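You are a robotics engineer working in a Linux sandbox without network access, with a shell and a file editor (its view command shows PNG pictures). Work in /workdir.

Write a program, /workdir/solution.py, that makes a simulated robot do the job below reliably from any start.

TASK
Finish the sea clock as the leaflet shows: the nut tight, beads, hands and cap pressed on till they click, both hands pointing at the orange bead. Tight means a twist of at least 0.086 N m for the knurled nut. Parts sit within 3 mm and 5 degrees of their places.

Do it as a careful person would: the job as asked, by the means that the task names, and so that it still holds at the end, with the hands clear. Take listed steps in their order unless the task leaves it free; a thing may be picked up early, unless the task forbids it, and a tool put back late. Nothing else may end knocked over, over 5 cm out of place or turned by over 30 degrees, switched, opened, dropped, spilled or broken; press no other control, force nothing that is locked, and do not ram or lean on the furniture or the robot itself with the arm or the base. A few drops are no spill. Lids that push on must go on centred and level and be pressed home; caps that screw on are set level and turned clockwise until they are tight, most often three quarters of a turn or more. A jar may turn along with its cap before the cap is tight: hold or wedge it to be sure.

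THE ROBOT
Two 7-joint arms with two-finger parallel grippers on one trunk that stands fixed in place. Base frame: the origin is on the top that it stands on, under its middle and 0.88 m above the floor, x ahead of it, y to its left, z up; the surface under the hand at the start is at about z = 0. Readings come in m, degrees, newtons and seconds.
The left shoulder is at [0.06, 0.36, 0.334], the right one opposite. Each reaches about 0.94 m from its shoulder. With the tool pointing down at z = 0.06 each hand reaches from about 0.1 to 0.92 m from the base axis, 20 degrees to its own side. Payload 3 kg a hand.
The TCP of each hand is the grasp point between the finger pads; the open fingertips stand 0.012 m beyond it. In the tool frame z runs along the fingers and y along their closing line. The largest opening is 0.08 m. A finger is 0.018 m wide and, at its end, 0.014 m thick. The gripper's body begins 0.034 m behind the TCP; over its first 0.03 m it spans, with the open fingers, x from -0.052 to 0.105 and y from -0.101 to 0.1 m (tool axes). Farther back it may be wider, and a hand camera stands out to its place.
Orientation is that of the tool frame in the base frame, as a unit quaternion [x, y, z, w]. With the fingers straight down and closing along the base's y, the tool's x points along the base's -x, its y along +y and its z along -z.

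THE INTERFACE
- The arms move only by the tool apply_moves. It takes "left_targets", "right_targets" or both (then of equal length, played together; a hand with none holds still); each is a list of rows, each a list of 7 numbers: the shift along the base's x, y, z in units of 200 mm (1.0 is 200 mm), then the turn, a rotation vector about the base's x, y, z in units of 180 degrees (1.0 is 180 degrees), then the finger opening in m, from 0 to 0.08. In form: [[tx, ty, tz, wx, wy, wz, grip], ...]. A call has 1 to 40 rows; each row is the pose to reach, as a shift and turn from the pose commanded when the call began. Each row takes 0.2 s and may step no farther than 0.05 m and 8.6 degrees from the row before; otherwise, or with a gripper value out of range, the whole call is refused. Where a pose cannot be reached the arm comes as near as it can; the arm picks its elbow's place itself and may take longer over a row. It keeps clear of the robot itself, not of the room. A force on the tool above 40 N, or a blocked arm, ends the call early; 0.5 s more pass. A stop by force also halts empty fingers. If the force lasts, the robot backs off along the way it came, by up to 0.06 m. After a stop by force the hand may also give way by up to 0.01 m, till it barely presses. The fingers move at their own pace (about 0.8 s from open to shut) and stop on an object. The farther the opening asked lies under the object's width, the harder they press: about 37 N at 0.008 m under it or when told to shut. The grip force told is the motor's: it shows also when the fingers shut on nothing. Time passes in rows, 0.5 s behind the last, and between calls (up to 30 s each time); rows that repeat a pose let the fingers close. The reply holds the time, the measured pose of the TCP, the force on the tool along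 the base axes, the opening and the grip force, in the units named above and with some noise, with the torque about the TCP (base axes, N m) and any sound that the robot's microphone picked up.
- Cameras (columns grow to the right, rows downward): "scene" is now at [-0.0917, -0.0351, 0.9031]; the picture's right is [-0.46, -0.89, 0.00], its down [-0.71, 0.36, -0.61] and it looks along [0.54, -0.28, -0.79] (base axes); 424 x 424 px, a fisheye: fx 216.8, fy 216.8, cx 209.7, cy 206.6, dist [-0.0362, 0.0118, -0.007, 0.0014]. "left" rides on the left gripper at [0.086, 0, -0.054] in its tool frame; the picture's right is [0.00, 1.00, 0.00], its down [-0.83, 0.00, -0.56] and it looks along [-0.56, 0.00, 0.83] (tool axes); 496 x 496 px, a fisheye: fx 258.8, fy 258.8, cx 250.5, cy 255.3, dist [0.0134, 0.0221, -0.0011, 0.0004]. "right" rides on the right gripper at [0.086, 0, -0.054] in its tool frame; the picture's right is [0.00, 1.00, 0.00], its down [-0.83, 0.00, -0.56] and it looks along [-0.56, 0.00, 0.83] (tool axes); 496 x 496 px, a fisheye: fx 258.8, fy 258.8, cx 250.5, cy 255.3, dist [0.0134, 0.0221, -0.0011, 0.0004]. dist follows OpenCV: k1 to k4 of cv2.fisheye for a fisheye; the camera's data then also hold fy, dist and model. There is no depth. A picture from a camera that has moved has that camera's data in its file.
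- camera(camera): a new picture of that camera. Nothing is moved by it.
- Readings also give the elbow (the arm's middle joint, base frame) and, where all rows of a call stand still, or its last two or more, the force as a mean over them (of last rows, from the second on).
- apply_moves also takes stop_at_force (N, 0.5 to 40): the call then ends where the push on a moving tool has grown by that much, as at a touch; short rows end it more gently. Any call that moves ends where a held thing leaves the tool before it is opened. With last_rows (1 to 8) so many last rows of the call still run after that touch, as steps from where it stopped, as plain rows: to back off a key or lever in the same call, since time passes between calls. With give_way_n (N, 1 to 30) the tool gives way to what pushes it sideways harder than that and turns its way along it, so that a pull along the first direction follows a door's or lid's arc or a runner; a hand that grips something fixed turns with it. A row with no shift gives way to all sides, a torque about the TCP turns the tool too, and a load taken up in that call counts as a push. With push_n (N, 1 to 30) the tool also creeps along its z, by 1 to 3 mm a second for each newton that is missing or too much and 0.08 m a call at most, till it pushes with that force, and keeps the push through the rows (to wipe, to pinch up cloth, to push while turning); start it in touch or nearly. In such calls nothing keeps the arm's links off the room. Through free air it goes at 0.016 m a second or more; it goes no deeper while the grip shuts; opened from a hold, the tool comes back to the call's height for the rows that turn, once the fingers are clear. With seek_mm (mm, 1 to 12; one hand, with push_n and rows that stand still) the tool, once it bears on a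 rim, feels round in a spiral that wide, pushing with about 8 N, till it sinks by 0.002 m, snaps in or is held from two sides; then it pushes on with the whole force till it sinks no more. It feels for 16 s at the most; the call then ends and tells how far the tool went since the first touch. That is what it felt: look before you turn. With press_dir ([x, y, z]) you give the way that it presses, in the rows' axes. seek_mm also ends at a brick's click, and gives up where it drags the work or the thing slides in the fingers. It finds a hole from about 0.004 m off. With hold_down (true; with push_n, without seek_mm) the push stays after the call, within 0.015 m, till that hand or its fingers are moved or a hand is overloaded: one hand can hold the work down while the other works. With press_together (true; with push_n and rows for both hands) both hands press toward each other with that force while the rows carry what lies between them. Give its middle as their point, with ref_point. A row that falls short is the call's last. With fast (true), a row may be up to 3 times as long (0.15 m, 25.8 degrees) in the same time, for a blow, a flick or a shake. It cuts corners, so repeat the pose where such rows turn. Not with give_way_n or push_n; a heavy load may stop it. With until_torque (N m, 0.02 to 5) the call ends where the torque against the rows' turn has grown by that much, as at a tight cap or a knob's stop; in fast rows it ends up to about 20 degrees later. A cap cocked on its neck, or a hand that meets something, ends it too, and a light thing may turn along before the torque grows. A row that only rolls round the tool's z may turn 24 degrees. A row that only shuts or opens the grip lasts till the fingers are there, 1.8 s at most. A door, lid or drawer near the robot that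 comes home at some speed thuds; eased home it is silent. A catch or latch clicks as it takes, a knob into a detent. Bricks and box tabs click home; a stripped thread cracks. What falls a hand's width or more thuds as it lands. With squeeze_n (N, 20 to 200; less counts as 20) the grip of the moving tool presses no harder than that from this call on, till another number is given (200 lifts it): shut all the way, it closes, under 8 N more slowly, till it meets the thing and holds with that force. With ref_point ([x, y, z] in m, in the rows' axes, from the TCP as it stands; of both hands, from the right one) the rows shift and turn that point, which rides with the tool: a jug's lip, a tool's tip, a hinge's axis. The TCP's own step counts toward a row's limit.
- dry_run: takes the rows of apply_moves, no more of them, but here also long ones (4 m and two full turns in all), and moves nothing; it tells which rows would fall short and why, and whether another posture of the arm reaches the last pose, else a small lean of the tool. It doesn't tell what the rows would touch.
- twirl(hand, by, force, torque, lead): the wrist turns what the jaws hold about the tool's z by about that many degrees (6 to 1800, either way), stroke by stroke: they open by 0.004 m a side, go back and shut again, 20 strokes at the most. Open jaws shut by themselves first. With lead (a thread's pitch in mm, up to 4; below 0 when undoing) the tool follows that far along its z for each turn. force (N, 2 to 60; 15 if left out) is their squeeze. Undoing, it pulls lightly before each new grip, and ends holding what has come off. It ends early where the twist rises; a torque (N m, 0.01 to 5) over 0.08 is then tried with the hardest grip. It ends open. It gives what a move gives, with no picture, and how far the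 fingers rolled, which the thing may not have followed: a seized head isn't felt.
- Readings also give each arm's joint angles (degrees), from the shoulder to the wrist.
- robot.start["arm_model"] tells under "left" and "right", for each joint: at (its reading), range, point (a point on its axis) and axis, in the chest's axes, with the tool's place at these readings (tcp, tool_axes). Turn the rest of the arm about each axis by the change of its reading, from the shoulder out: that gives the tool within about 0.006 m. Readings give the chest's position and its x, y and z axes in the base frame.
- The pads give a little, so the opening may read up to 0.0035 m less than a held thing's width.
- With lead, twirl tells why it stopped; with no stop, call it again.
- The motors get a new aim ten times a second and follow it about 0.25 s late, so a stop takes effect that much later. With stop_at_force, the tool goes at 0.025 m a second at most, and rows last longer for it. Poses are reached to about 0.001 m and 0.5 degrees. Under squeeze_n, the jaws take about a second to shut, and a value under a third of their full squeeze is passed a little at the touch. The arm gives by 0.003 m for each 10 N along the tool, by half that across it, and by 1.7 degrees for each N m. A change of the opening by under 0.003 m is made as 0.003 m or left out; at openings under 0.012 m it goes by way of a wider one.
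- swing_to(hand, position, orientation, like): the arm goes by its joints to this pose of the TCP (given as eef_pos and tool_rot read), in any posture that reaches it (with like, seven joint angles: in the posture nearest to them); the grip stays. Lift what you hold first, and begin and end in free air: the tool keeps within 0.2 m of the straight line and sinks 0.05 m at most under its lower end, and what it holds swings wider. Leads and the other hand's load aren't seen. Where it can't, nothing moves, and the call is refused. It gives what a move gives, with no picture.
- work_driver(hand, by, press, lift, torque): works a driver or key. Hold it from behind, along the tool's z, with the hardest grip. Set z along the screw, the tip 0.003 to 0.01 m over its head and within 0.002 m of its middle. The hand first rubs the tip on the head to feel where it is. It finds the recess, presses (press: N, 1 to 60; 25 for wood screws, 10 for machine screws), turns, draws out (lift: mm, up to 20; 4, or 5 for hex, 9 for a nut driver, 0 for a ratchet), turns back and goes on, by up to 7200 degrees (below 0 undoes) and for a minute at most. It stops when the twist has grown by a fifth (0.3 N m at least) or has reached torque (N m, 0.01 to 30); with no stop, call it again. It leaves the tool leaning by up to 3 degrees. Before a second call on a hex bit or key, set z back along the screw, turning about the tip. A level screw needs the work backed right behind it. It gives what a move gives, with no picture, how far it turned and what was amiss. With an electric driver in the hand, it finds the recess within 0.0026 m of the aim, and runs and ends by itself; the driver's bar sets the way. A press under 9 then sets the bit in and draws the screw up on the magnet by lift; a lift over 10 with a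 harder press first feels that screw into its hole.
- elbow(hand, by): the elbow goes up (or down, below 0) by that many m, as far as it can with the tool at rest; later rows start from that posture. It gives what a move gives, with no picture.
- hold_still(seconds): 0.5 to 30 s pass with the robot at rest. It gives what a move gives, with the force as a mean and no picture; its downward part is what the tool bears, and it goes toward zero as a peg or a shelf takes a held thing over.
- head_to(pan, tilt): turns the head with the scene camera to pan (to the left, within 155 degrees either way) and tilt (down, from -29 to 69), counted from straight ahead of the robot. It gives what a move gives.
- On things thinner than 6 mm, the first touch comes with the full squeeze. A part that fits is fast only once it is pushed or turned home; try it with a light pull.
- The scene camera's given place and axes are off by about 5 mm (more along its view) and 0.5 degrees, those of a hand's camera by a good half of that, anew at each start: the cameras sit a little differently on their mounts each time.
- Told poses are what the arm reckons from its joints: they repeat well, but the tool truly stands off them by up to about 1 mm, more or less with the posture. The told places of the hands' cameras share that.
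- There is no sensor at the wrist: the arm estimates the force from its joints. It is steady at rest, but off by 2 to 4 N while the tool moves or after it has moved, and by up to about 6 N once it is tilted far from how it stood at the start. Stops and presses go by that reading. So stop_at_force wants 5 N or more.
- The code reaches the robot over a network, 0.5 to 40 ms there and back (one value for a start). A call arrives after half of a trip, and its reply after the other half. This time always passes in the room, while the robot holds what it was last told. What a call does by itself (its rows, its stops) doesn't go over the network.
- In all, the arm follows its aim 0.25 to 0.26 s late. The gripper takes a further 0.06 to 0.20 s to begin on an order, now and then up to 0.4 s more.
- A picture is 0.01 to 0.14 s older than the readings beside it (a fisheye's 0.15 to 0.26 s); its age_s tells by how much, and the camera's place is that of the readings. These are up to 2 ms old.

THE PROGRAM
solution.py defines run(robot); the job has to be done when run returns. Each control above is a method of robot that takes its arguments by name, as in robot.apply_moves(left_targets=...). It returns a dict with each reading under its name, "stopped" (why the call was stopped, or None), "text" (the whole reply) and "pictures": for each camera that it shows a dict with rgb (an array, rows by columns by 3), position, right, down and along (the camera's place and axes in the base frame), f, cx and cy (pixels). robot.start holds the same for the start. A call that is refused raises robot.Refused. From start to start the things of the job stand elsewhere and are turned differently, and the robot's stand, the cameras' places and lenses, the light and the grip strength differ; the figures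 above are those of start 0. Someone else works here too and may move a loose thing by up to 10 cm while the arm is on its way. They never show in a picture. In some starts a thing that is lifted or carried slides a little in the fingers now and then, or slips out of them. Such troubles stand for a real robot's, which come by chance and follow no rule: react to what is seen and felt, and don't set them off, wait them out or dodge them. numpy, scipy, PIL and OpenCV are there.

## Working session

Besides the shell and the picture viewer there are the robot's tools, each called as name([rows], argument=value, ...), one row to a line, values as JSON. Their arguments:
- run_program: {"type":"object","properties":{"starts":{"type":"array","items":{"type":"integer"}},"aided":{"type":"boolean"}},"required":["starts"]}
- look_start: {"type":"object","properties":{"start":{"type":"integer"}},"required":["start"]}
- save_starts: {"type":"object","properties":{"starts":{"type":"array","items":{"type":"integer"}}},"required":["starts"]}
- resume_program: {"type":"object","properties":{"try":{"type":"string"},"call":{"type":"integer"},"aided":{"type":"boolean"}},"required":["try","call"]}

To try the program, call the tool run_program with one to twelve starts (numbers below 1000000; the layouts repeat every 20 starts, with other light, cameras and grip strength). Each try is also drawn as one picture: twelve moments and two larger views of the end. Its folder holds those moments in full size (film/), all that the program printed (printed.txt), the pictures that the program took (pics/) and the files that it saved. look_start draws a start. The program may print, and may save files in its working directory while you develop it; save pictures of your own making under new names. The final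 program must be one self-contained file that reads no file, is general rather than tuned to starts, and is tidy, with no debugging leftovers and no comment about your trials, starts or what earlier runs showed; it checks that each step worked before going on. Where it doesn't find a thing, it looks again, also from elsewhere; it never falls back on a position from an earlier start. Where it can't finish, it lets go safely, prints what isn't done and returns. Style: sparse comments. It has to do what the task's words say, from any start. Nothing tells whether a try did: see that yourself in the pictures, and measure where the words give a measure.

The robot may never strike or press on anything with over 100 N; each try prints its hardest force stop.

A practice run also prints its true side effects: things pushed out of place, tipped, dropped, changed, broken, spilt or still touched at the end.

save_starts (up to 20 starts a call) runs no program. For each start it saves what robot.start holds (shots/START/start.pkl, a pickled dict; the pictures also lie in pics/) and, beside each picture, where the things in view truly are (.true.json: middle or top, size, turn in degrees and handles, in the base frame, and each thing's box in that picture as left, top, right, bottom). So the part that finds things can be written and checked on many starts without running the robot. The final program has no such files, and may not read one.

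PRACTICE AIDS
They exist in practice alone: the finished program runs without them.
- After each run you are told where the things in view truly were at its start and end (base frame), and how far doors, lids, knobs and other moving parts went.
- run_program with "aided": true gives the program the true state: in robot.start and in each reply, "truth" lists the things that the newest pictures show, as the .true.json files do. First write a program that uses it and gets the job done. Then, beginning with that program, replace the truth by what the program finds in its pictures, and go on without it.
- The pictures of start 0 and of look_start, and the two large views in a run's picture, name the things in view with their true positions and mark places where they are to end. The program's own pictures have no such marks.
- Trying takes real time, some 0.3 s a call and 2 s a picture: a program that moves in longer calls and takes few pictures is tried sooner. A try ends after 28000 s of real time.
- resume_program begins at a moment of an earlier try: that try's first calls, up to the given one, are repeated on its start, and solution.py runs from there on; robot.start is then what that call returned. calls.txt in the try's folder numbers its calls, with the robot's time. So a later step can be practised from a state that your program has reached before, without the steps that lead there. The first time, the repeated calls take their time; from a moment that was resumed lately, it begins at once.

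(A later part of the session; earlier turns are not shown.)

```bash
cd /workdir && cat build.sh && wc -l src/* dev/* && cat runs/028_start7/log.txt | head -60 && cat runs/028_start7/printed.txt | tail -30 && ls runs/028_start7
```

```text
#!/bin/bash
cd /workdir; cat src/[a-y]_*.py dev/spy.py dev/${1:-main}.py > solution.py; python -c "import solution"
    63 src/a_head.py
    95 src/b_view.py
    44 src/c_chain.py
   107 src/d_clock.py
   106 src/e_room.py
   140 src/f_parts.py
   136 src/g_scene.py
   150 src/m_arm.py
   143 src/n_plan.py
   165 src/p_eyes.py
   228 src/r_job.py
    44 dev/ba1.py
    50 dev/base.py
    24 dev/ex1.py
    42 dev/ex10.py
    12 dev/ex11.py
    22 dev/ex12.py
    21 dev/ex13.py
    50 dev/ex14.py
    28 dev/ex15.py
    72 dev/ex16.py
    31 dev/ex17.py
    24 dev/ex18.py
    12 dev/ex19.py
    21 dev/ex2.py
    30 dev/ex20.py
     6 dev/ex3.py
    25 dev/ex4.py
    24 dev/ex5.py
    27 dev/ex6.py
    22 dev/ex7.py
    21 dev/ex8.py
    24 dev/ex9.py
     1 dev/fix0_left.npy
     1 dev/fix0_right.npy
    29 dev/kin.py
    47 dev/lib.py
    14 dev/main.py
    17 dev/mont.py
    38 dev/spy.py
    45 dev/vis.py
    46 dev/xarm.py
    22 dev/xops.py
    20 dev/xops2.py
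  2289 total
   #1 apply r t1 [448.6, -76.9, 412.7] yaw -0.1 pitch -0.1 F [-0.2, -1.7, -2.5] Tz -0.09 w 80.0  
   #2 apply r t3 [299.4, -77.4, 451.8] yaw -0.1 pitch -0.2 F [0.6, -0.5, -0.8] Tz -0.13 w 80.0  
   #3 apply l t4 [435.7, 461.5, 424.0] yaw -0.2 pitch -0.1 F [0.3, 0.6, -1.2] Tz 0.11 w 80.0  
   #4 apply l t7 [299.9, 461.1, 463.4] yaw -0.1 pitch 0.0 F [0.5, 1.6, -0.9] Tz 0.12 w 80.0  
   #5 swing l t9 [300.1, 360.4, 620.3] yaw 0.0 pitch 0.1 F [0.2, 1.3, -0.3] Tz 0.12 w 80.0  
   #6 swing r t11 [300.2, 0.3, 299.7] yaw 0.1 pitch 25.1 F [0.5, -1.3, 1.2] Tz 0.1 w 80.0  
   #7 camera r 0 
numpy/_core/fromnumeric.py:3860: RuntimeWarning: Mean of empty slice.
  return _methods._mean(a, axis=axis, dtype=dtype,
numpy/_core/_methods.py:144: RuntimeWarning: invalid value encountered in scalar divide
  ret = ret.dtype.type(ret / rcount)
Traceback (most recent call last):
  File "solution.py", line 1425, in run
    job.run()
    ~~~~~~~^^
  File "solution.py", line 1371, in run
    self.watch.begin()
    ~~~~~~~~~~~~~~~~^^
  File "solution.py", line 1006, in begin
    self.calibrate()
    ~~~~~~~~~~~~~~^^
  File "solution.py", line 1038, in calibrate
    clock, mount = Clock(centre, rough_noon(views, centre)), arm.mount
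                                 ~~~~~~~~~~^^^^^^^^^^^^^^^
  File "solution.py", line 233, in rough_noon
    return bearing(np.median(slopes, axis=0))
  File "solution.py", line 51, in bearing
    return float(np.degrees(np.arctan2(v[1], v[0])))
                                       ~^^^
IndexError: invalid index to scalar variable.
calls.txt
film
film.png
log.txt
pics
printed.txt
solution.py
views.pkl
```

```bash
cd /workdir && cat src/a_head.py src/b_view.py src/c_chain.py
```

```text
"""Finishes the sea clock: washer, nut, four hour beads, both hands and the cap."""
import time
from collections import namedtuple
from itertools import combinations, product

import cv2
import numpy as np
from scipy import ndimage
from scipy.optimize import least_squares
from scipy.spatial.transform import Rotation

UP = np.array([0.0, 0.0, 1.0])
DOWN = np.diag([-1.0, 1.0, -1.0])
Pose = namedtuple('Pose', 'p yaw pitch', defaults=(0.0, 0.0))


class Failed(Exception):
    """A step cannot be finished."""


class Setback(Exception):
    """An attempt went wrong and may be repeated."""


def turn(axis, degrees):
    return cv2.Rodrigues(np.asarray(axis, float) * np.radians(degrees))[0]


def rotvec(R):
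    return Rotation.from_matrix(R).as_rotvec(degrees=True)


def attitude(yaw, pitch=0.0):
    """Fingers down; at yaw 0 the camera is on the robot's side, and pitch raises it."""
    return turn(UP, yaw) @ turn([0, 1, 0], pitch) @ DOWN


def unit(v):
    return v / np.linalg.norm(v, axis=-1, keepdims=True)


def ramp(x, start, end):
    return np.clip((x - start) / (end - start), 0, 1)


def heading(degrees):
    return np.array([np.cos(np.radians(degrees)), np.sin(np.radians(degrees)), 0.0])


def bearing(v):
    return float(np.degrees(np.arctan2(v[1], v[0])))


def wrap(degrees, period=360.0):
    return (degrees + period / 2) % period - period / 2


def at_height(p, z):
    return np.array([p[0], p[1], z])


def flat_distance(a, b):
    return float(np.hypot(a[0] - b[0], a[1] - b[1]))


def blur(image, sigma):
    return cv2.GaussianBlur(np.float32(image), (0, 0), sigma)


def tones(rgb):
    """Red over green, green over blue and brightness, as logarithms."""
    logs = np.log(rgb + 8)
    return np.stack([logs[..., 0] - logs[..., 1], logs[..., 1] - logs[..., 2], logs[..., 1]], -1)


class View:
    """A fisheye picture and its camera's pose, corrected by what is known of the mount."""

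    def __init__(self, picture, mount, hidden=()):
        self.rgb = np.asarray(picture['rgb'], np.float32)
        U, _, Vt = np.linalg.svd(np.column_stack([picture['right'], picture['down'], picture['along']]))
        self.told_R, self.told_eye = U @ Vt, np.array(picture['position'], float)
        self.f = np.array([picture['f'], picture['fy']])
        self.centre = np.array([picture['cx'], picture['cy']])
        self.dist, self.colours = np.array(picture['dist']), {}
        self.correct(mount)
        rows, columns = np.indices(self.rgb.shape[:2])
        free = np.uint8((np.hypot(columns - self.centre[0], rows - self.centre[1]) < 280) & (rows < self.centre[1] + 140))
        for points in hidden:
            cv2.fillConvexPoly(free, cv2.convexHull(np.int32(self.project(points))), 0)
        self.free = cv2.erode(free, np.ones((17, 17)), borderValue=0)
        tone, self.wood = tones(self.rgb[:320:4, ::4]).reshape(-1, 3), np.array([0.18, 0.34, 4.7])
        for _ in range(2):
            wooden = (np.abs(tone - self.wood) < [0.12, 0.14, 0.9]).all(1)
            self.wood = np.median(tone[wooden], axis=0) if wooden.sum() > 200 else self.wood

    def correct(self, mount):
        self.eye = self.told_eye + self.told_R @ mount[:3]
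        self.R = self.told_R @ cv2.Rodrigues(np.array(mount[3:]))[0]

    def bend(self, t):
        k, s = self.dist, t * t
        return t * (1 + s * (k[0] + s * (k[1] + s * (k[2] + s * k[3]))))

    def project(self, points):
        q = (np.asarray(points) - self.eye) @ self.R
        r = np.hypot(q[..., 0], q[..., 1]) + 1e-12
        return q[..., :2] * (self.bend(np.arctan2(r, q[..., 2])) / r)[..., None] * self.f + self.centre

    def ray(self, pixels):
        m = (np.asarray(pixels, float) - self.centre) / self.f
        d = np.linalg.norm(m, axis=-1) + 1e-12
        t = d.copy()
        for _ in range(12):
            t += d - self.bend(t)
        return np.concatenate([m * (np.sin(t) / d)[..., None], np.cos(t)[..., None]], -1) @ self.R.T

    def on_plane(self, pixels, z):
        d = self.ray(pixels)
        return self.eye + d * ((z - self.eye[2]) / d[..., 2])[..., None]

    def shows(self, points):
        """Whether the points lie in the picture, clear of the hand."""
        column, row = np.moveaxis(np.clip(self.project(points), 0, len(self.free) - 1).astype(int), -1, 0)
        return self.free[row, column] > 0

    def sample(self, points, image=None):
        px = self.project(points).astype(np.float32)
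        px = px.reshape(-1, px.shape[-2], 2)
        out = cv2.remap(self.rgb if image is None else image, px, None, cv2.INTER_LINEAR)
        return out.reshape(np.shape(points)[:-1] + out.shape[2:])

    def alike(self, colour):
        """From 0 to 1, how much each pixel is of that colour; the board's wood tells the light's cast."""
        if colour not in self.colours:
            rgb = blur(self.rgb, 0.6)
            tone = tones(rgb) - self.wood
            tint = tone[..., 0] + 0.14 + 1j * (tone[..., 1] + 0.3)
            strength, hue = np.abs(tint), np.angle(tint, deg=True)
            if colour == 'pale':
                image = ramp(strength, 0.27, 0.08) * ramp(tone[..., 2], -0.8, -0.3)
            elif colour == 'black':
                value = np.log(rgb.max(-1) + 8)
                image = ramp(strength, 0.4, 0.18) * ramp(ndimage.grey_closing(value, 51) - value, 0.25, 0.8)
            elif colour == 'red':
                image = ramp(tint.real - 0.8 * tint.imag, 0.1, 0.55) * ramp(hue, 36, 26)
            elif colour == 'orange':
                image = ramp(tint.real - 0.42 * tint.imag, 0.04, 0.19) * ramp(hue, 18, 32) * ramp(strength, 0.15, 0.4)
            else:
                image = ramp(strength, 0.45, 0.85) * ramp(hue, 58, 68) * ramp(hue, 110, 95)
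            self.colours[colour] = np.float32(image)
        return self.colours[colour]


def grid(centre, half_x, half_y, step):
    """Points of a level patch; rows run along x and columns along y."""
    x, y = (np.arange(-round(h / step), round(h / step) + 1) * step for h in (half_x, half_y))
    return np.stack(np.broadcast_arrays(centre[0] + x[:, None], centre[1] + y[None, :], centre[2]), -1)


class Chain:
    """Kinematics of one arm, from the robot's own arm model."""

    def __init__(self, start, hand):
        model, chest = start['arm_model'][hand], np.array(start['chest position'])
        self.at = np.array(model['at'])
        self.low, self.high = np.array(model['range']).T
        self.points = np.array(model['point']) + chest
        self.axes = np.array([a / np.linalg.norm(a) for a in np.array(model['axis'])])
        self.tcp = np.array(model['tcp']) + chest
        self.tool = np.array(model['tool_axes']).T
        self.shoulder = self.points[0]
        self.sense = np.sign(self.axes[0][2])

    def forward(self, q):
        R, t, points, axes = np.eye(3), np.zeros(3), [], []
        for p, a, d in zip(self.points, self.axes, q - self.at):
            points.append(R @ p + t)
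            axes.append(R @ a)
            Q = turn(a, d)
            t, R = t + R @ (p - Q @ p), R @ Q
        return R @ self.tcp + t, R @ self.tool, np.array(points), np.array(axes)

    def inverse(self, p, yaw, pitch=0.0):
        """Joint angles with the elbow up, or None."""
        R = attitude(yaw, pitch)
        out = p - 0.21 * R[:, 2] - self.shoulder
        swing, far = bearing(out), np.hypot(out[0], out[1])
        middle = (self.low[6] + self.high[6]) / 2
        roll = middle + wrap(self.sense * (swing - yaw) - middle)
        q = np.array([self.sense * swing, 150 * far - 58, 0, 195 - 130 * far, 0, 45, roll])
        rest, keep = q.copy(), np.diag([0.004, 0, 0.02, 0, 0.006, 0, 0])
        for step in range(40):
            tcp, tool, points, axes = self.forward(q)
            miss = np.r_[p - tcp, 0.3 * cv2.Rodrigues(R @ tool.T)[0].ravel()]
            if step > 8 and np.abs(miss).max() < 2e-4:
                return q
            J = np.vstack([np.cross(axes, tcp - points).T, 0.3 * axes.T])
            pull = keep @ keep * (step < 8)
            dq = np.linalg.solve(J.T @ J + pull + 1e-4 * np.eye(7), J.T @ miss - pull @ np.radians(q - rest))
            q = np.clip(q + np.clip(np.degrees(dq), -20, 20), self.low + 1.5, self.high - 1.5)
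        return None
```

```bash
cd /workdir && cat src/d_clock.py src/e_room.py
```

```text
FACE_Z, FACE_RADIUS, DOT_RADIUS, PIN_RADIUS = 0.0353, 0.081, 0.0645, 0.066
DOT_HOURS = (1, 2, 4, 5, 7, 8, 10, 11)


class Clock:
    """The middle of the face and the bearing of twelve o'clock."""

    def __init__(self, centre, noon):
        self.centre, self.noon = np.array(centre, float), noon

    def at(self, hour, radius):
        return self.centre + radius * heading(self.noon - 30 * hour)


def coolness(rgb):
    return (rgb[..., 1] + rgb[..., 2] - 2 * rgb[..., 0]) / (rgb.sum(-1) + 30)


def rough_noon(views, centre):
    """The painted sea deepens from sand to navy toward twelve o'clock."""
    near = grid([0, 0, 0], 0.07, 0.07, 0.002).reshape(-1, 3)
    near = near[np.linalg.norm(near, axis=1) < 0.07]
    slopes = []
    for view in views:
        seen = near[view.shows(centre + near)]
        rgb = view.sample(centre + seen)
        hue = (rgb[:, 2] - rgb[:, 1]) / (np.ptp(rgb, axis=1) + 10)
        slopes.append(np.linalg.lstsq(seen + UP, hue, rcond=None)[0])
    return bearing(np.median(slopes, axis=0))


def spot_clock(view):
    """The rough place of the clock, by its sea and its strip of sand."""
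    step = 0.003
    points = grid([0.27, view.eye[1], FACE_Z], 0.24, 0.6, step)
    sea = np.clip((coolness(view.sample(points)) - 0.05) / 0.25, 0, 1).astype(np.float32)
    near = grid([0, 0, 0], 0.096, 0.096, step)
    r = np.linalg.norm(near, axis=-1)
    best, centre = 0.5, None
    for noon in range(0, 360, 10):
        water = (r < FACE_RADIUS - 0.003) & (near @ heading(noon) > -0.043)
        dry = ~water & (r < 0.096)
        score = cv2.matchTemplate(sea, (water / water.sum() - dry / dry.sum()).astype(np.float32), cv2.TM_CCORR)
        i, j = np.unravel_index(score.argmax(), score.shape)
        if score[i, j] > best and view.shows(points[i + len(near) // 2, j + len(near) // 2]):
            best, centre = score[i, j], points[i + len(near) // 2, j + len(near) // 2]
    return None if centre is None else Clock(centre, rough_noon([view], centre))


def find_dots(view, clock, reach, twist):
    """(hour, pixel) of each painted dot that shows, searched round a guess of the clock's place."""
    step = 0.0004
    points = grid(clock.centre, 0.075 + reach, 0.075 + reach, step)
    red = np.sqrt(view.sample(points)[..., 0] + 10)
    core, fine = cv2.GaussianBlur(red, (0, 0), 2.0), cv2.GaussianBlur(red, (0, 0), 1.2)
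    ring = np.zeros((21, 21), np.uint8)
    cv2.circle(ring, (10, 10), 9, 1)
    rise = np.clip(core - cv2.dilate(core, ring), 0, 1.5)
    wide, n, mid = cv2.GaussianBlur(rise, (0, 0), 2.0), round(reach / step), len(points) // 2
    best = (-1.0, None)
    for noon in clock.noon + np.arange(-twist, twist + 0.1, 0.5):
        cells = np.array([mid + np.round(DOT_RADIUS / step * heading(noon - 30 * h)[:2]) for h in DOT_HOURS], int)
        score = sum(wide[i - n:i + n + 1, j - n:j + n + 1] for i, j in cells)
        if score.max() > best[0]:
            best = (score.max(), cells + np.unravel_index(score.argmax(), score.shape) - n)
    dots = []
    offsets = np.stack(np.mgrid[-11:12, -11:12], -1)
    distance = np.linalg.norm(offsets, axis=-1)
    for hour, (i, j) in zip(DOT_HOURS, best[1]):
        local = rise[i - 6:i + 7, j - 6:j + 7]
        if local.max() < 0.3 or not view.shows(points[i, j]):
            continue
        i, j = np.array([i, j]) + np.unravel_index(local.argmax(), local.shape) - 6
        patch = fine[i - 11:i + 12, j - 11:j + 12] ** 2
        floor = np.median(patch[distance > 8.5])
        weight = np.clip((patch - floor) / (patch[11, 11] - floor) - 0.35, 0, 0.4) * (distance < 8.5)
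        shift = (weight[..., None] * offsets).sum((0, 1)) / weight.sum()
        dots.append((hour, view.project(points[i, j] + np.r_[shift * step, 0])))
    return dots


def fit_clock(sightings, clock, mount=None):
    """Fits the clock, and the camera's mount if one is given, to (view, dots) pairs."""
    def unpack(x):
        return Clock([x[0], x[1], x[3] if mount is not None else clock.centre[2]], np.degrees(x[2]))

    def misses(x):
        out = []
        for view, dots in sightings:
            if mount is not None:
                view.correct(x[4:])
            places = np.array([unpack(x).at(hour, DOT_RADIUS) for hour, _ in dots])
            out.append((view.project(places) - [pixel for _, pixel in dots]).ravel() / 0.3)
        if mount is not None:
            out.append(np.r_[(x[3] - FACE_Z) / 0.001, x[4:7] / 0.005, x[7:] / 0.008])
        return np.concatenate(out)

    x = np.r_[clock.centre[:2], np.radians(clock.noon)]
    if mount is not None:
        x = np.r_[x, clock.centre[2], mount]
    for loss in ('soft_l1', 'cauchy'):
        x = least_squares(misses, x, loss=loss, f_scale=1.5, x_scale=0.001).x
    count = sum(len(dots) for _, dots in sightings)
    pixels = 0.3 * np.linalg.norm(misses(x)[:2 * count].reshape(-1, 2), axis=1)
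    return unpack(x), x[4:], pixels


BOARD_Z, BOARD_HALF = 0.009, np.array([0.1, 0.29])
BASES = np.array([[0.06, 0.36, 0.0], [0.06, -0.36, 0.0]])

# Room left to the things round the board, in its axes: x from, x to, y from, y to, height, rise along x.
SURROUNDINGS = np.array([
    [0.105, 1.0, -0.30, 0.19, 0.01, 1.45],
    [0.108, 1.0, 0.165, 0.305, 0.073, 0.0],
    [0.135, 1.0, 0.195, 0.275, 0.1, 0.0],
    [-0.03, 1.0, 0.375, 1.0, 0.07, 0.0],
    [0.02, 1.0, 0.41, 1.0, 0.4, 0.0],
    [-0.13, 0.0, 0.41, 1.0, 0.03, 0.0],
    [0.035, 1.0, -1.0, -0.295, 0.105, 0.0],
    [-0.005, 1.0, -1.0, -0.35, 0.05, 0.0],
    [0.21, 1.0, -1.0, 1.0, 1.0, 0.0],
])


def warmth(rgb):
    return (rgb[..., 0] - rgb[..., 2]) / (rgb[..., 0] + rgb[..., 2] + 20)


class Board:
    def __init__(self, centre, yaw):
        self.centre, self.yaw, self.axes = at_height(centre, 0), yaw, turn(UP, yaw)

    def local(self, points):
        return (points - self.centre) @ self.axes

    def at(self, x, y, z=BOARD_Z):
        return self.centre + self.axes @ [x, y, z]

    def inset(self, points):
        """How far inside the board's edge the points lie."""
        return (BOARD_HALF - np.abs(self.local(points)[..., :2])).min(-1)


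def fit_board(views, guesses, gap):
    """Fits the board's outline to the edge between wood and cloth, from the best of the guesses."""
    warm = [blur(warmth(view.rgb), 0.8) for view in views]
    along = np.linspace(-0.96, 0.96, 60)
    rim = np.concatenate([np.c_[np.full(60, s), along, np.zeros(60)] for s in (-1, 1)]
                         + [np.c_[along[::2], np.full(30, s), np.zeros(30)] for s in (-1, 1)])
    outward = np.trunc(rim)
    rim = rim * np.r_[BOARD_HALF, 0] + BOARD_Z * UP

    def contrast(board, gap):
        points = board.centre + np.array([rim - gap * outward, rim + gap * outward]) @ board.axes.T
        steps = np.array([np.subtract(*view.sample(points, image)) for view, image in zip(views, warm)])
        return np.clip(steps, 0, 0.25)[seen].mean()

    seen = np.array([view.shows(guesses[len(guesses) // 2].at(0, 0, 0) + rim) for view in views])
    board = max(guesses, key=lambda board: contrast(board, gap))
    while gap > 0.0009:
        steps = np.stack(np.mgrid[-2:3, -2:3, -1:2], -1).reshape(-1, 3) * [gap / 3, gap / 3, gap * 100]
        board = max((Board(board.centre + step, board.yaw + step[2]) for step in steps), key=lambda b: contrast(b, gap))
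        gap /= 2
    return board if contrast(board, 0.005) > 0.06 else None


def block(x, y, z, step):
    """Points that fill a box."""
    spans = [np.linspace(a, b, int(np.ceil(abs(b - a) / step)) + 1) for a, b in (x, y, z)]
    return np.stack(np.meshgrid(*spans), -1).reshape(-1, 3)


FINGER = np.concatenate([
    block((-0.009, 0.009), (0, 0.014), (0.012, -0.004), 0.005),
    block((-0.012, 0.012), (0.012, 0.027), (-0.018, -0.032), 0.012),
])
BODY = np.concatenate([
    block((-0.019, 0.019), (-0.103, 0.103), (-0.034, -0.034), 0.011),
    block((-0.029, 0.029), (-0.103, 0.103), (-0.1, -0.06), 0.03),
    block((-0.053, -0.03), (-0.017, 0.017), (-0.081, -0.044), 0.012),
    block((-0.04, 0.04), (-0.088, -0.05), (-0.15, -0.112), 0.04),
    [[x, y, z] for y in (-0.013, 0, 0.013)
     for x, z in ((0.091, -0.049), (0.108, -0.072), (0.074, -0.061), (0.091, -0.084), (0.06, -0.075), (0.04, -0.082))],
    [r * heading(a) + [0, 0, z] for a in range(0, 360, 30) for r, z in ((0.047, -0.11), (0.062, -0.18), (0.062, -0.26))],
])


def fingers(opening):
    one = FINGER + [0, opening / 2, 0]
    return np.concatenate([one, one * [1, -1, 1]])


class Room:
    """What a hand has to keep clear of; posts are upright cylinders (x, y, radius, top)."""

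    def __init__(self, board, posts):
        self.board, self.posts = board, np.array(posts)
        slab = [[-BOARD_HALF[0], BOARD_HALF[0], -BOARD_HALF[1], BOARD_HALF[1], BOARD_Z, 0], [-9, 9, -9, 9, 0, 0]]
        self.boxes = np.concatenate([SURROUNDINGS, slab])

    def distances(self, points):
        x, y, z = self.board.local(points).T[:, :, None]
        x0, x1, y0, y1, top, rise = self.boxes.T
        aside = np.maximum(np.maximum(x0 - x, x - x1), np.maximum(y0 - y, y - y1))
        boxes = np.maximum(aside, (z - top - rise * (x - x0)) / np.hypot(1, rise))
        aside = np.linalg.norm(points[:, None, :2] - self.posts[:, :2], axis=-1) - self.posts[:, 2]
        return np.minimum(boxes.min(1), np.maximum(aside, z - self.posts[:, 3]).min(1))

    def gaps(self, p, R, opening):
        """The least distances of the fingers and of the rest of the hand from anything."""
        return [self.distances(p + points @ R.T).min() for points in (fingers(opening), BODY)]
```

```bash
cd /workdir && cat src/f_parts.py src/g_scene.py
```

```text
class Kind:
    """A sort of round part; its outline is tabled, in complex numbers, for every angle between axis and view."""

    def __init__(self, name, colour, radius, height, shoulder=0.0, blade=0.0):
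        self.name, self.colour, self.radius, self.height = name, colour, radius, height
        self.domed, self.blade = shoulder > 0, blade
        arc = np.linspace(0, np.pi / 2, 6)
        self.r = np.r_[radius, radius - shoulder * (1 - np.cos(arc))]
        self.h = np.r_[-height / 2, height / 2 - shoulder * (1 - np.sin(arc))]
        rings = self.r[:, None] * np.exp(1j * np.linspace(0, 2 * np.pi, 48))
        outlines = []
        for angle in np.radians(np.arange(0, 181, 3)):
            z = self.h[:, None] * np.sin(angle) + rings.real * np.cos(angle) + 1j * rings.imag
            z = (z / (1 + (self.h[:, None] * np.cos(angle) - rings.real * np.sin(angle)) / 0.16)).ravel()
            hull = cv2.convexHull(np.float32(np.c_[z.real, z.imag] * 1e3), returnPoints=False).ravel()
            z = z[np.r_[hull, hull[0]]]
            run = np.r_[0, np.cumsum(np.abs(np.diff(z)))]
            outlines.append(np.interp(np.linspace(0, run[-1], 48, endpoint=False), run, z))
        self.outlines = np.array(outlines)
        tangent = np.roll(self.outlines, 1, axis=1) - np.roll(self.outlines, -1, axis=1)
        self.normals = 1j * tangent / np.abs(tangent)

    def depth(self, axes):
        """How far the part's middle stands over what it lies on."""
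        up = np.asarray(axes)[..., 2:]
        return (self.r * np.sqrt(np.clip(1 - up ** 2, 0, 1)) - self.h * up).max(-1)


WASHER = Kind('washer', 'black', 0.011, 0.003)
NUT = Kind('nut', 'brass', 0.0118, 0.009)
ORANGE = Kind('orange bead', 'orange', 0.0075, 0.0124, shoulder=0.003)
WHITE = Kind('white bead', 'pale', 0.0076, 0.0124, shoulder=0.003)
SHORT = Kind('short hand', 'black', 0.008, 0.01, blade=0.046)
LONG = Kind('long hand', 'red', 0.008, 0.01, blade=0.07)
CAP = Kind('cap', 'pale', 0.0063, 0.012, shoulder=0.0028)
BLADE_DROP = 0.004


class Patch:
    """What a view shows round a point, redrawn square to the line of sight."""
    STEP = 0.0003

    def __init__(self, view, kind, centre, half):
        self.kind, self.centre, self.sight = kind, centre, unit(centre - view.eye)
        self.margin = 1.4 * np.linalg.norm(centre - view.eye) / view.f[0]
        right = unit(np.cross(self.sight, view.R[:, 1]))
        down = np.cross(self.sight, right)
        self.across = right + 1j * down
        flat = grid([0, 0, 0], half, half, self.STEP)
        points = centre + flat[..., 1:2] * right + flat[..., :1] * down
        self.rgb = view.sample(points)
        self.alike, self.light = view.sample(points, view.alike(kind.colour)), tones(blur(self.rgb, 1.2))[..., 2]
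        gy, gx = np.gradient(self.light - blur(self.light, 6), self.STEP * 1000)
        self.edges = (gx + 1j * gy) ** 2 / (cv2.dilate(gx ** 2 + gy ** 2, np.ones((5, 5))) + 0.025 ** 2)

    def at(self, image, z):
        middle = len(image) // 2
        i, j = (np.clip(np.rint(v / self.STEP).astype(int) + middle, 0, 2 * middle) for v in (z.imag, z.real))
        return image[i, j]

    def outline(self, centres, axes):
        row = np.rint(np.degrees(np.arccos(np.clip(axes @ self.sight, -1, 1))) / 3).astype(int)
        spin = np.exp(1j * np.angle(axes @ self.across))[..., None]
        middle = ((centres - self.centre) @ self.across)[..., None]
        return middle, self.kind.outlines[row] * spin, self.kind.normals[row] * spin

    def score(self, centres, axes):
        """How well the colours follow the part's outline, and whether its hole is where it should be."""
        middle, outline, normals = self.outline(centres, axes)
        inside, outside = (self.at(self.alike, middle + (outline + s * normals)) for s in (-self.margin, self.margin))
        edges = (self.at(self.edges, middle + outline) * normals.conj() ** 2).real
        score = (inside - outside + 0.5 * inside * outside * edges).mean(-1)
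        if self.kind.domed:
            facing, along = axes @ self.sight, (axes @ self.across)[..., None]
            end = middle - np.sign(facing)[..., None] * along * self.kind.height / 2
            flanks = self.at(self.light, end + np.exp(1j * np.angle(along)) * [0.004j, -0.004j]).min(-1)
            hole = np.clip(flanks - self.at(self.light, end)[..., 0] - 0.35, -0.1, 0.4)
            score = score + 0.5 * hole * np.sign(facing) * ramp(np.abs(facing), 0.2, 0.45)
        return score


def tilted(tilt, azimuth):
    return np.sin(np.radians(tilt)) * heading(azimuth) + np.cos(np.radians(tilt)) * UP


ANY_WAY = np.array([UP, -UP] + [tilted(90, a) for a in range(0, 360, 15)]
                   + [tilted(t, a) for t in (25, 45, 65, 135) for a in range(0, 360, 20)])
STEADY = 26


def fit_part(kind, views, guess, grounds, reach, axes=ANY_WAY):
    """The (score, middle, axis) that best explain the views, for a part that lies on one of the ground heights."""
    start = at_height(guess, np.mean(grounds) + kind.height / 2)
    patches = [Patch(view, kind, start, reach + kind.radius + 0.006 + np.ptp(grounds) / 2) for view in views]
    places = np.concatenate([grid(at_height(guess, z), reach, reach, 0.001).reshape(-1, 3) for z in grounds])
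    centres = places[:, None] + kind.depth(axes)[:, None] * UP
    coarse = sum(patch.score(centres, axes) for patch in patches).argmax(0)
    nudges = grid([0, 0, 0], 0.0012, 0.0012, 0.0003).reshape(-1, 1, 3)
    centres = centres[coarse, np.arange(len(axes))] + nudges
    scores = np.array([patch.score(centres, axes) for patch in patches]) - 2e4 * (nudges ** 2).sum(-1)
    steady = np.abs(np.sin(2 * np.arccos(axes[:, 2]))) < 0.1
    total = scores.max(1).mean(0) - 0.04 * ~steady
    k = total.argmax()
    weights = np.exp(100 * (scores[..., k] - scores[..., k].max(1, keepdims=True)))
    return total[k], (weights / weights.sum(1, keepdims=True)).mean(0) @ centres[:, k], axes[k]


def fit_blade(kind, views, root, slopes):
    """The (score, direction) of a hand's blade, which starts near root and rises by one of the slopes."""
    stations, across = np.linspace(0.011, kind.blade - 0.005, 20), np.linspace(-0.009, 0.009, 19)
    profile = (1 - (across / 0.0037) ** 2) * np.exp(-0.5 * (across / 0.0037) ** 2)
    profile = (profile - profile.mean()) / 3.8

    def score(way, shift):
        points = root + stations[:, None, None] * way + (across[:, None] + shift) * unit(np.cross(way, UP))
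        return np.mean([view.sample(points, view.alike(kind.colour)) @ profile for view in views])

    slope, pointing = max(product(slopes, range(0, 360, 3)), key=lambda c: score(tilted(90 - c[0], c[1]), 0))
    ways = [tilted(90 - slope, pointing + d) for d in np.arange(-4, 4.1, 0.5)]
    way, shift = max(product(ways, np.linspace(-0.0012, 0.0012, 7)), key=lambda c: score(*c) - 5e3 * c[1] ** 2)
    return score(way, shift), way


class Part:
    """A loose part as it was last seen; blade is the direction in which a hand points."""

    def __init__(self, kind, score, centre, axis=UP, blade=None):
        self.kind, self.score, self.centre, self.axis, self.blade = kind, score, centre, axis, blade
        self.upright, self.ground = axis[2] > 0.98, centre[2] - kind.depth(axis)

    def along_blade(self):
        if self.blade is None:
            return np.zeros((0, 3))
        return self.centre - BLADE_DROP * self.axis + np.arange(0.012, self.kind.blade, 0.004)[:, None] * self.blade

    def posts(self):
        body = [*self.centre[:2], self.kind.radius + 0.002 * (not self.upright), 2 * self.centre[2] - self.ground]
        return [body] + [[x, y, 0.004, z + 0.001] for x, y, z in self.along_blade()]


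class Seat(namedtuple('Seat', 'kind hour rise')):
    """Where a part belongs: on the pin at an hour or else on the spindle, that far over the face."""

    def centre(self, clock):
        foot = clock.centre if self.hour is None else clock.at(self.hour, PIN_RADIUS)
        return foot + (self.rise + self.kind.height / 2) * UP

    @property
    def top(self):
        return SPINDLE_TOP if self.hour is None else PIN_TOP

    def __str__(self):
        return self.kind.name + ('' if self.hour is None else f" at {self.hour} o'clock")


SEATS = (Seat(WASHER, None, 0.0), Seat(NUT, None, 0.003), Seat(ORANGE, 12, 0.0), Seat(WHITE, 3, 0.0),
         Seat(WHITE, 6, 0.0), Seat(WHITE, 9, 0.0), Seat(SHORT, None, 0.012), Seat(LONG, None, 0.0222),
         Seat(CAP, None, 0.0325))
PEG_Z, PIN_TOP, SPINDLE_TOP = 0.017, 0.0105, 0.038
FAINT, CLEAR = 0.3, 0.48


def peaks(image, floor):
    """The cells of the local maxima, the highest first."""
    cells = np.argwhere((image == ndimage.maximum_filter(image, 15)) & (image > floor))
    return sorted(map(tuple, cells), key=lambda cell: -image[cell])


class Scene:
    """What is known of the board, the clock and the parts."""

    def __init__(self, board, clock):
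        self.board, self.clock, self.parts, self.peg, self.to_do = board, clock, [], None, list(SEATS)

    def ground(self, points):
        on_face = np.linalg.norm((points - self.clock.centre)[..., :2], axis=-1) < FACE_RADIUS
        return np.where(on_face, FACE_Z, BOARD_Z * (self.board.inset(points) > 0))

    def grounds(self, kind, p):
        """The heights on which a part near p may lie."""
        near = self.ground(p + np.array([0.005 * heading(a) for a in range(0, 360, 45)]))
        if kind is WASHER and (self.peg is None or flat_distance(p, self.peg) < 0.006):
            near = np.r_[near, PEG_Z]
        return np.unique(near)

    def fixtures(self):
        clock, face = self.clock, self.clock.centre[2]
        posts = [[*base[:2], 0.092, 0.42] for base in BASES] + [[0, 0, 0.05, 1], [0, 0, 0.075, 0.03]]
        posts += [[*clock.centre[:2], FACE_RADIUS + 0.002, face], [*clock.at(12, 0.089)[:2], 0.009, 0.022]]
        posts += [[*clock.centre[:2], 0.012, face + 0.012], [*clock.centre[:2], 0.008, face + 0.045]]
        posts += [[*clock.at(hour, PIN_RADIUS)[:2], 0.008, face + 0.013] for hour in (3, 6, 9, 12)]
        for seat in SEATS:
            if seat.kind.blade and seat not in self.to_do:
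                posts += Part(seat.kind, 1, seat.centre(clock), UP, heading(clock.noon)).posts()[1:]
        return posts

    def room(self, but=None):
        """All that is in a hand's way, but for the small things at one place."""
        posts = self.fixtures() + [post for part in self.parts if part.score > CLEAR for post in part.posts()]
        posts += [] if self.peg is None else [[*self.peg[:2], 0.006, PEG_Z + 0.006]]
        return Room(self.board, [p for p in posts if but is None or p[2] > 0.02 or flat_distance(p, but) > 0.004])

    def measure(self, colour, views, guess, reach, rough=False):
        """The loose part of that colour that best explains the views."""
        found = []
        for kind in dict.fromkeys(seat.kind for seat in self.to_do if seat.kind.colour == colour):
            if kind.blade and rough:
                guess = fit_part(kind, views, guess, [self.ground(guess)], 0.6 * kind.blade, ANY_WAY[:1])[1]
            grounds = self.grounds(kind, guess)
            level = list(grounds) == [BOARD_Z]
            axes = ANY_WAY[:1] if kind.blade else ANY_WAY[:STEADY] if level or rough else ANY_WAY
            score, centre, axis = fit_part(kind, views, guess, grounds, reach, axes)
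            blade = None
            if kind.blade:
                slopes = [0] if level or len(views) == 1 else range(-10, 51, 10)
                fit, blade = fit_blade(kind, views, centre - BLADE_DROP * UP, slopes)
                score, axis = (score + min(fit, 1)) / 2, unit(UP - blade * blade[2])
            found.append(Part(kind, score, centre, -axis if axis[2] < 0 and not kind.domed else axis, blade))
        return max(found, key=lambda part: part.score)

    def standing_out(self, views, points):
        """How far the views disagree about the cloth at each point, as they do where something stands on it."""
        near, layers, maps = np.ones((3, 3)), [], [np.full(points.shape[:2], np.inf)]
        for view in views:
            sight = (view.eye - points) / (view.eye - points)[..., 2:]
            seen = view.shows(points) & (np.linalg.norm(sight, axis=-1) < 1.55)
            for z in (0.001, BOARD_Z, FACE_Z):
                seen &= self.ground(points + z * sight) < z
            seen = ndimage.binary_erosion(seen, iterations=3)
            light = blur(np.log(view.sample(points).mean(-1) + 8), 0.9)
            light -= blur(light * seen, 5) / (blur(seen, 5) + 1e-6)
            layers.append((light, cv2.erode(light, near), cv2.dilate(light, near), seen, view.eye))
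        for (a, a_low, a_high, a_seen, a_eye), (b, b_low, b_high, b_seen, b_eye) in combinations(layers, 2):
            both = a_seen & b_seen
            if np.linalg.norm(a_eye - b_eye) > 0.05 and both.any():
                apart = np.clip(np.max([a - b_high, b_low - a, b - a_high, a_low - b], axis=0), 0, 0.1)
                cover = blur(both, 4)
                maps.append(np.where(cover > 0.6, 20 * blur(apart * both, 4) / (cover + 1e-6), np.inf))
        maps = np.sort(maps, axis=0)
        quartile = np.maximum(np.isfinite(maps).sum(0, keepdims=True) - 1, 0) // 4
        return np.nan_to_num(np.take_along_axis(maps, quartile, 0)[0], posinf=0)

    def scan(self, views):
        """Lists what may be loose parts, the likeliest first."""
        self.board = fit_board(views, [self.board], 0.004) or self.board
        cloth = self.board.centre + grid([-0.05, 0, 0], 0.2, 0.4, 0.001) @ self.board.axes.T
        points = cloth + (self.ground(cloth) + 0.008)[..., None] * UP
        weights = np.array([view.shows(points) * unit(view.eye - points)[..., 2] ** 8 for view in views], np.float32)
        shares = weights / (weights.sum(0) + 1e-9)
        colours = dict.fromkeys(seat.kind.colour for seat in self.to_do)
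        fixed = Room(self.board, self.fixtures())

        def spots(image, floor):
            return [cell for cell in peaks(image, floor) if fixed.distances(points[cell][None])[0] > 0.003]

        found = []
        for colour in colours:
            image = sum(share * view.sample(points, view.alike(colour)) for view, share in zip(views, shares))
            if colour == 'pale':
                image = image * ndimage.binary_erosion(self.ground(cloth) > 0, iterations=3)
            for i, j in spots(blur(image, 4) - blur(image, 12), 0.15)[:8]:
                nearest = [views[k] for k in np.argsort(-weights[:, i, j])[:3] if weights[k, i, j] > 0]
                if nearest:
                    found.append(self.measure(colour, nearest, points[i, j], 0.004, rough=True))
        found = [part for part in found if part.score > FAINT]
        if 'pale' in colours:
            odd = self.standing_out(views, cloth)
            odd = odd - ndimage.grey_opening(odd, 25) / 2
            found += [Part(WHITE, FAINT * odd[cell] / 2, points[cell]) for cell in spots(odd, 0.25)[:14]]
        self.parts = []
        for part in sorted(found, key=lambda part: -part.score - 0.2 * (part.blade is not None)):
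            rivals = [other for other in self.parts if other.score > CLEAR or other.kind.colour == part.kind.colour]
            if all(flat_distance(part.centre, post) > post[2] + 0.005 for other in rivals for post in other.posts()):
                self.parts.append(part)
```

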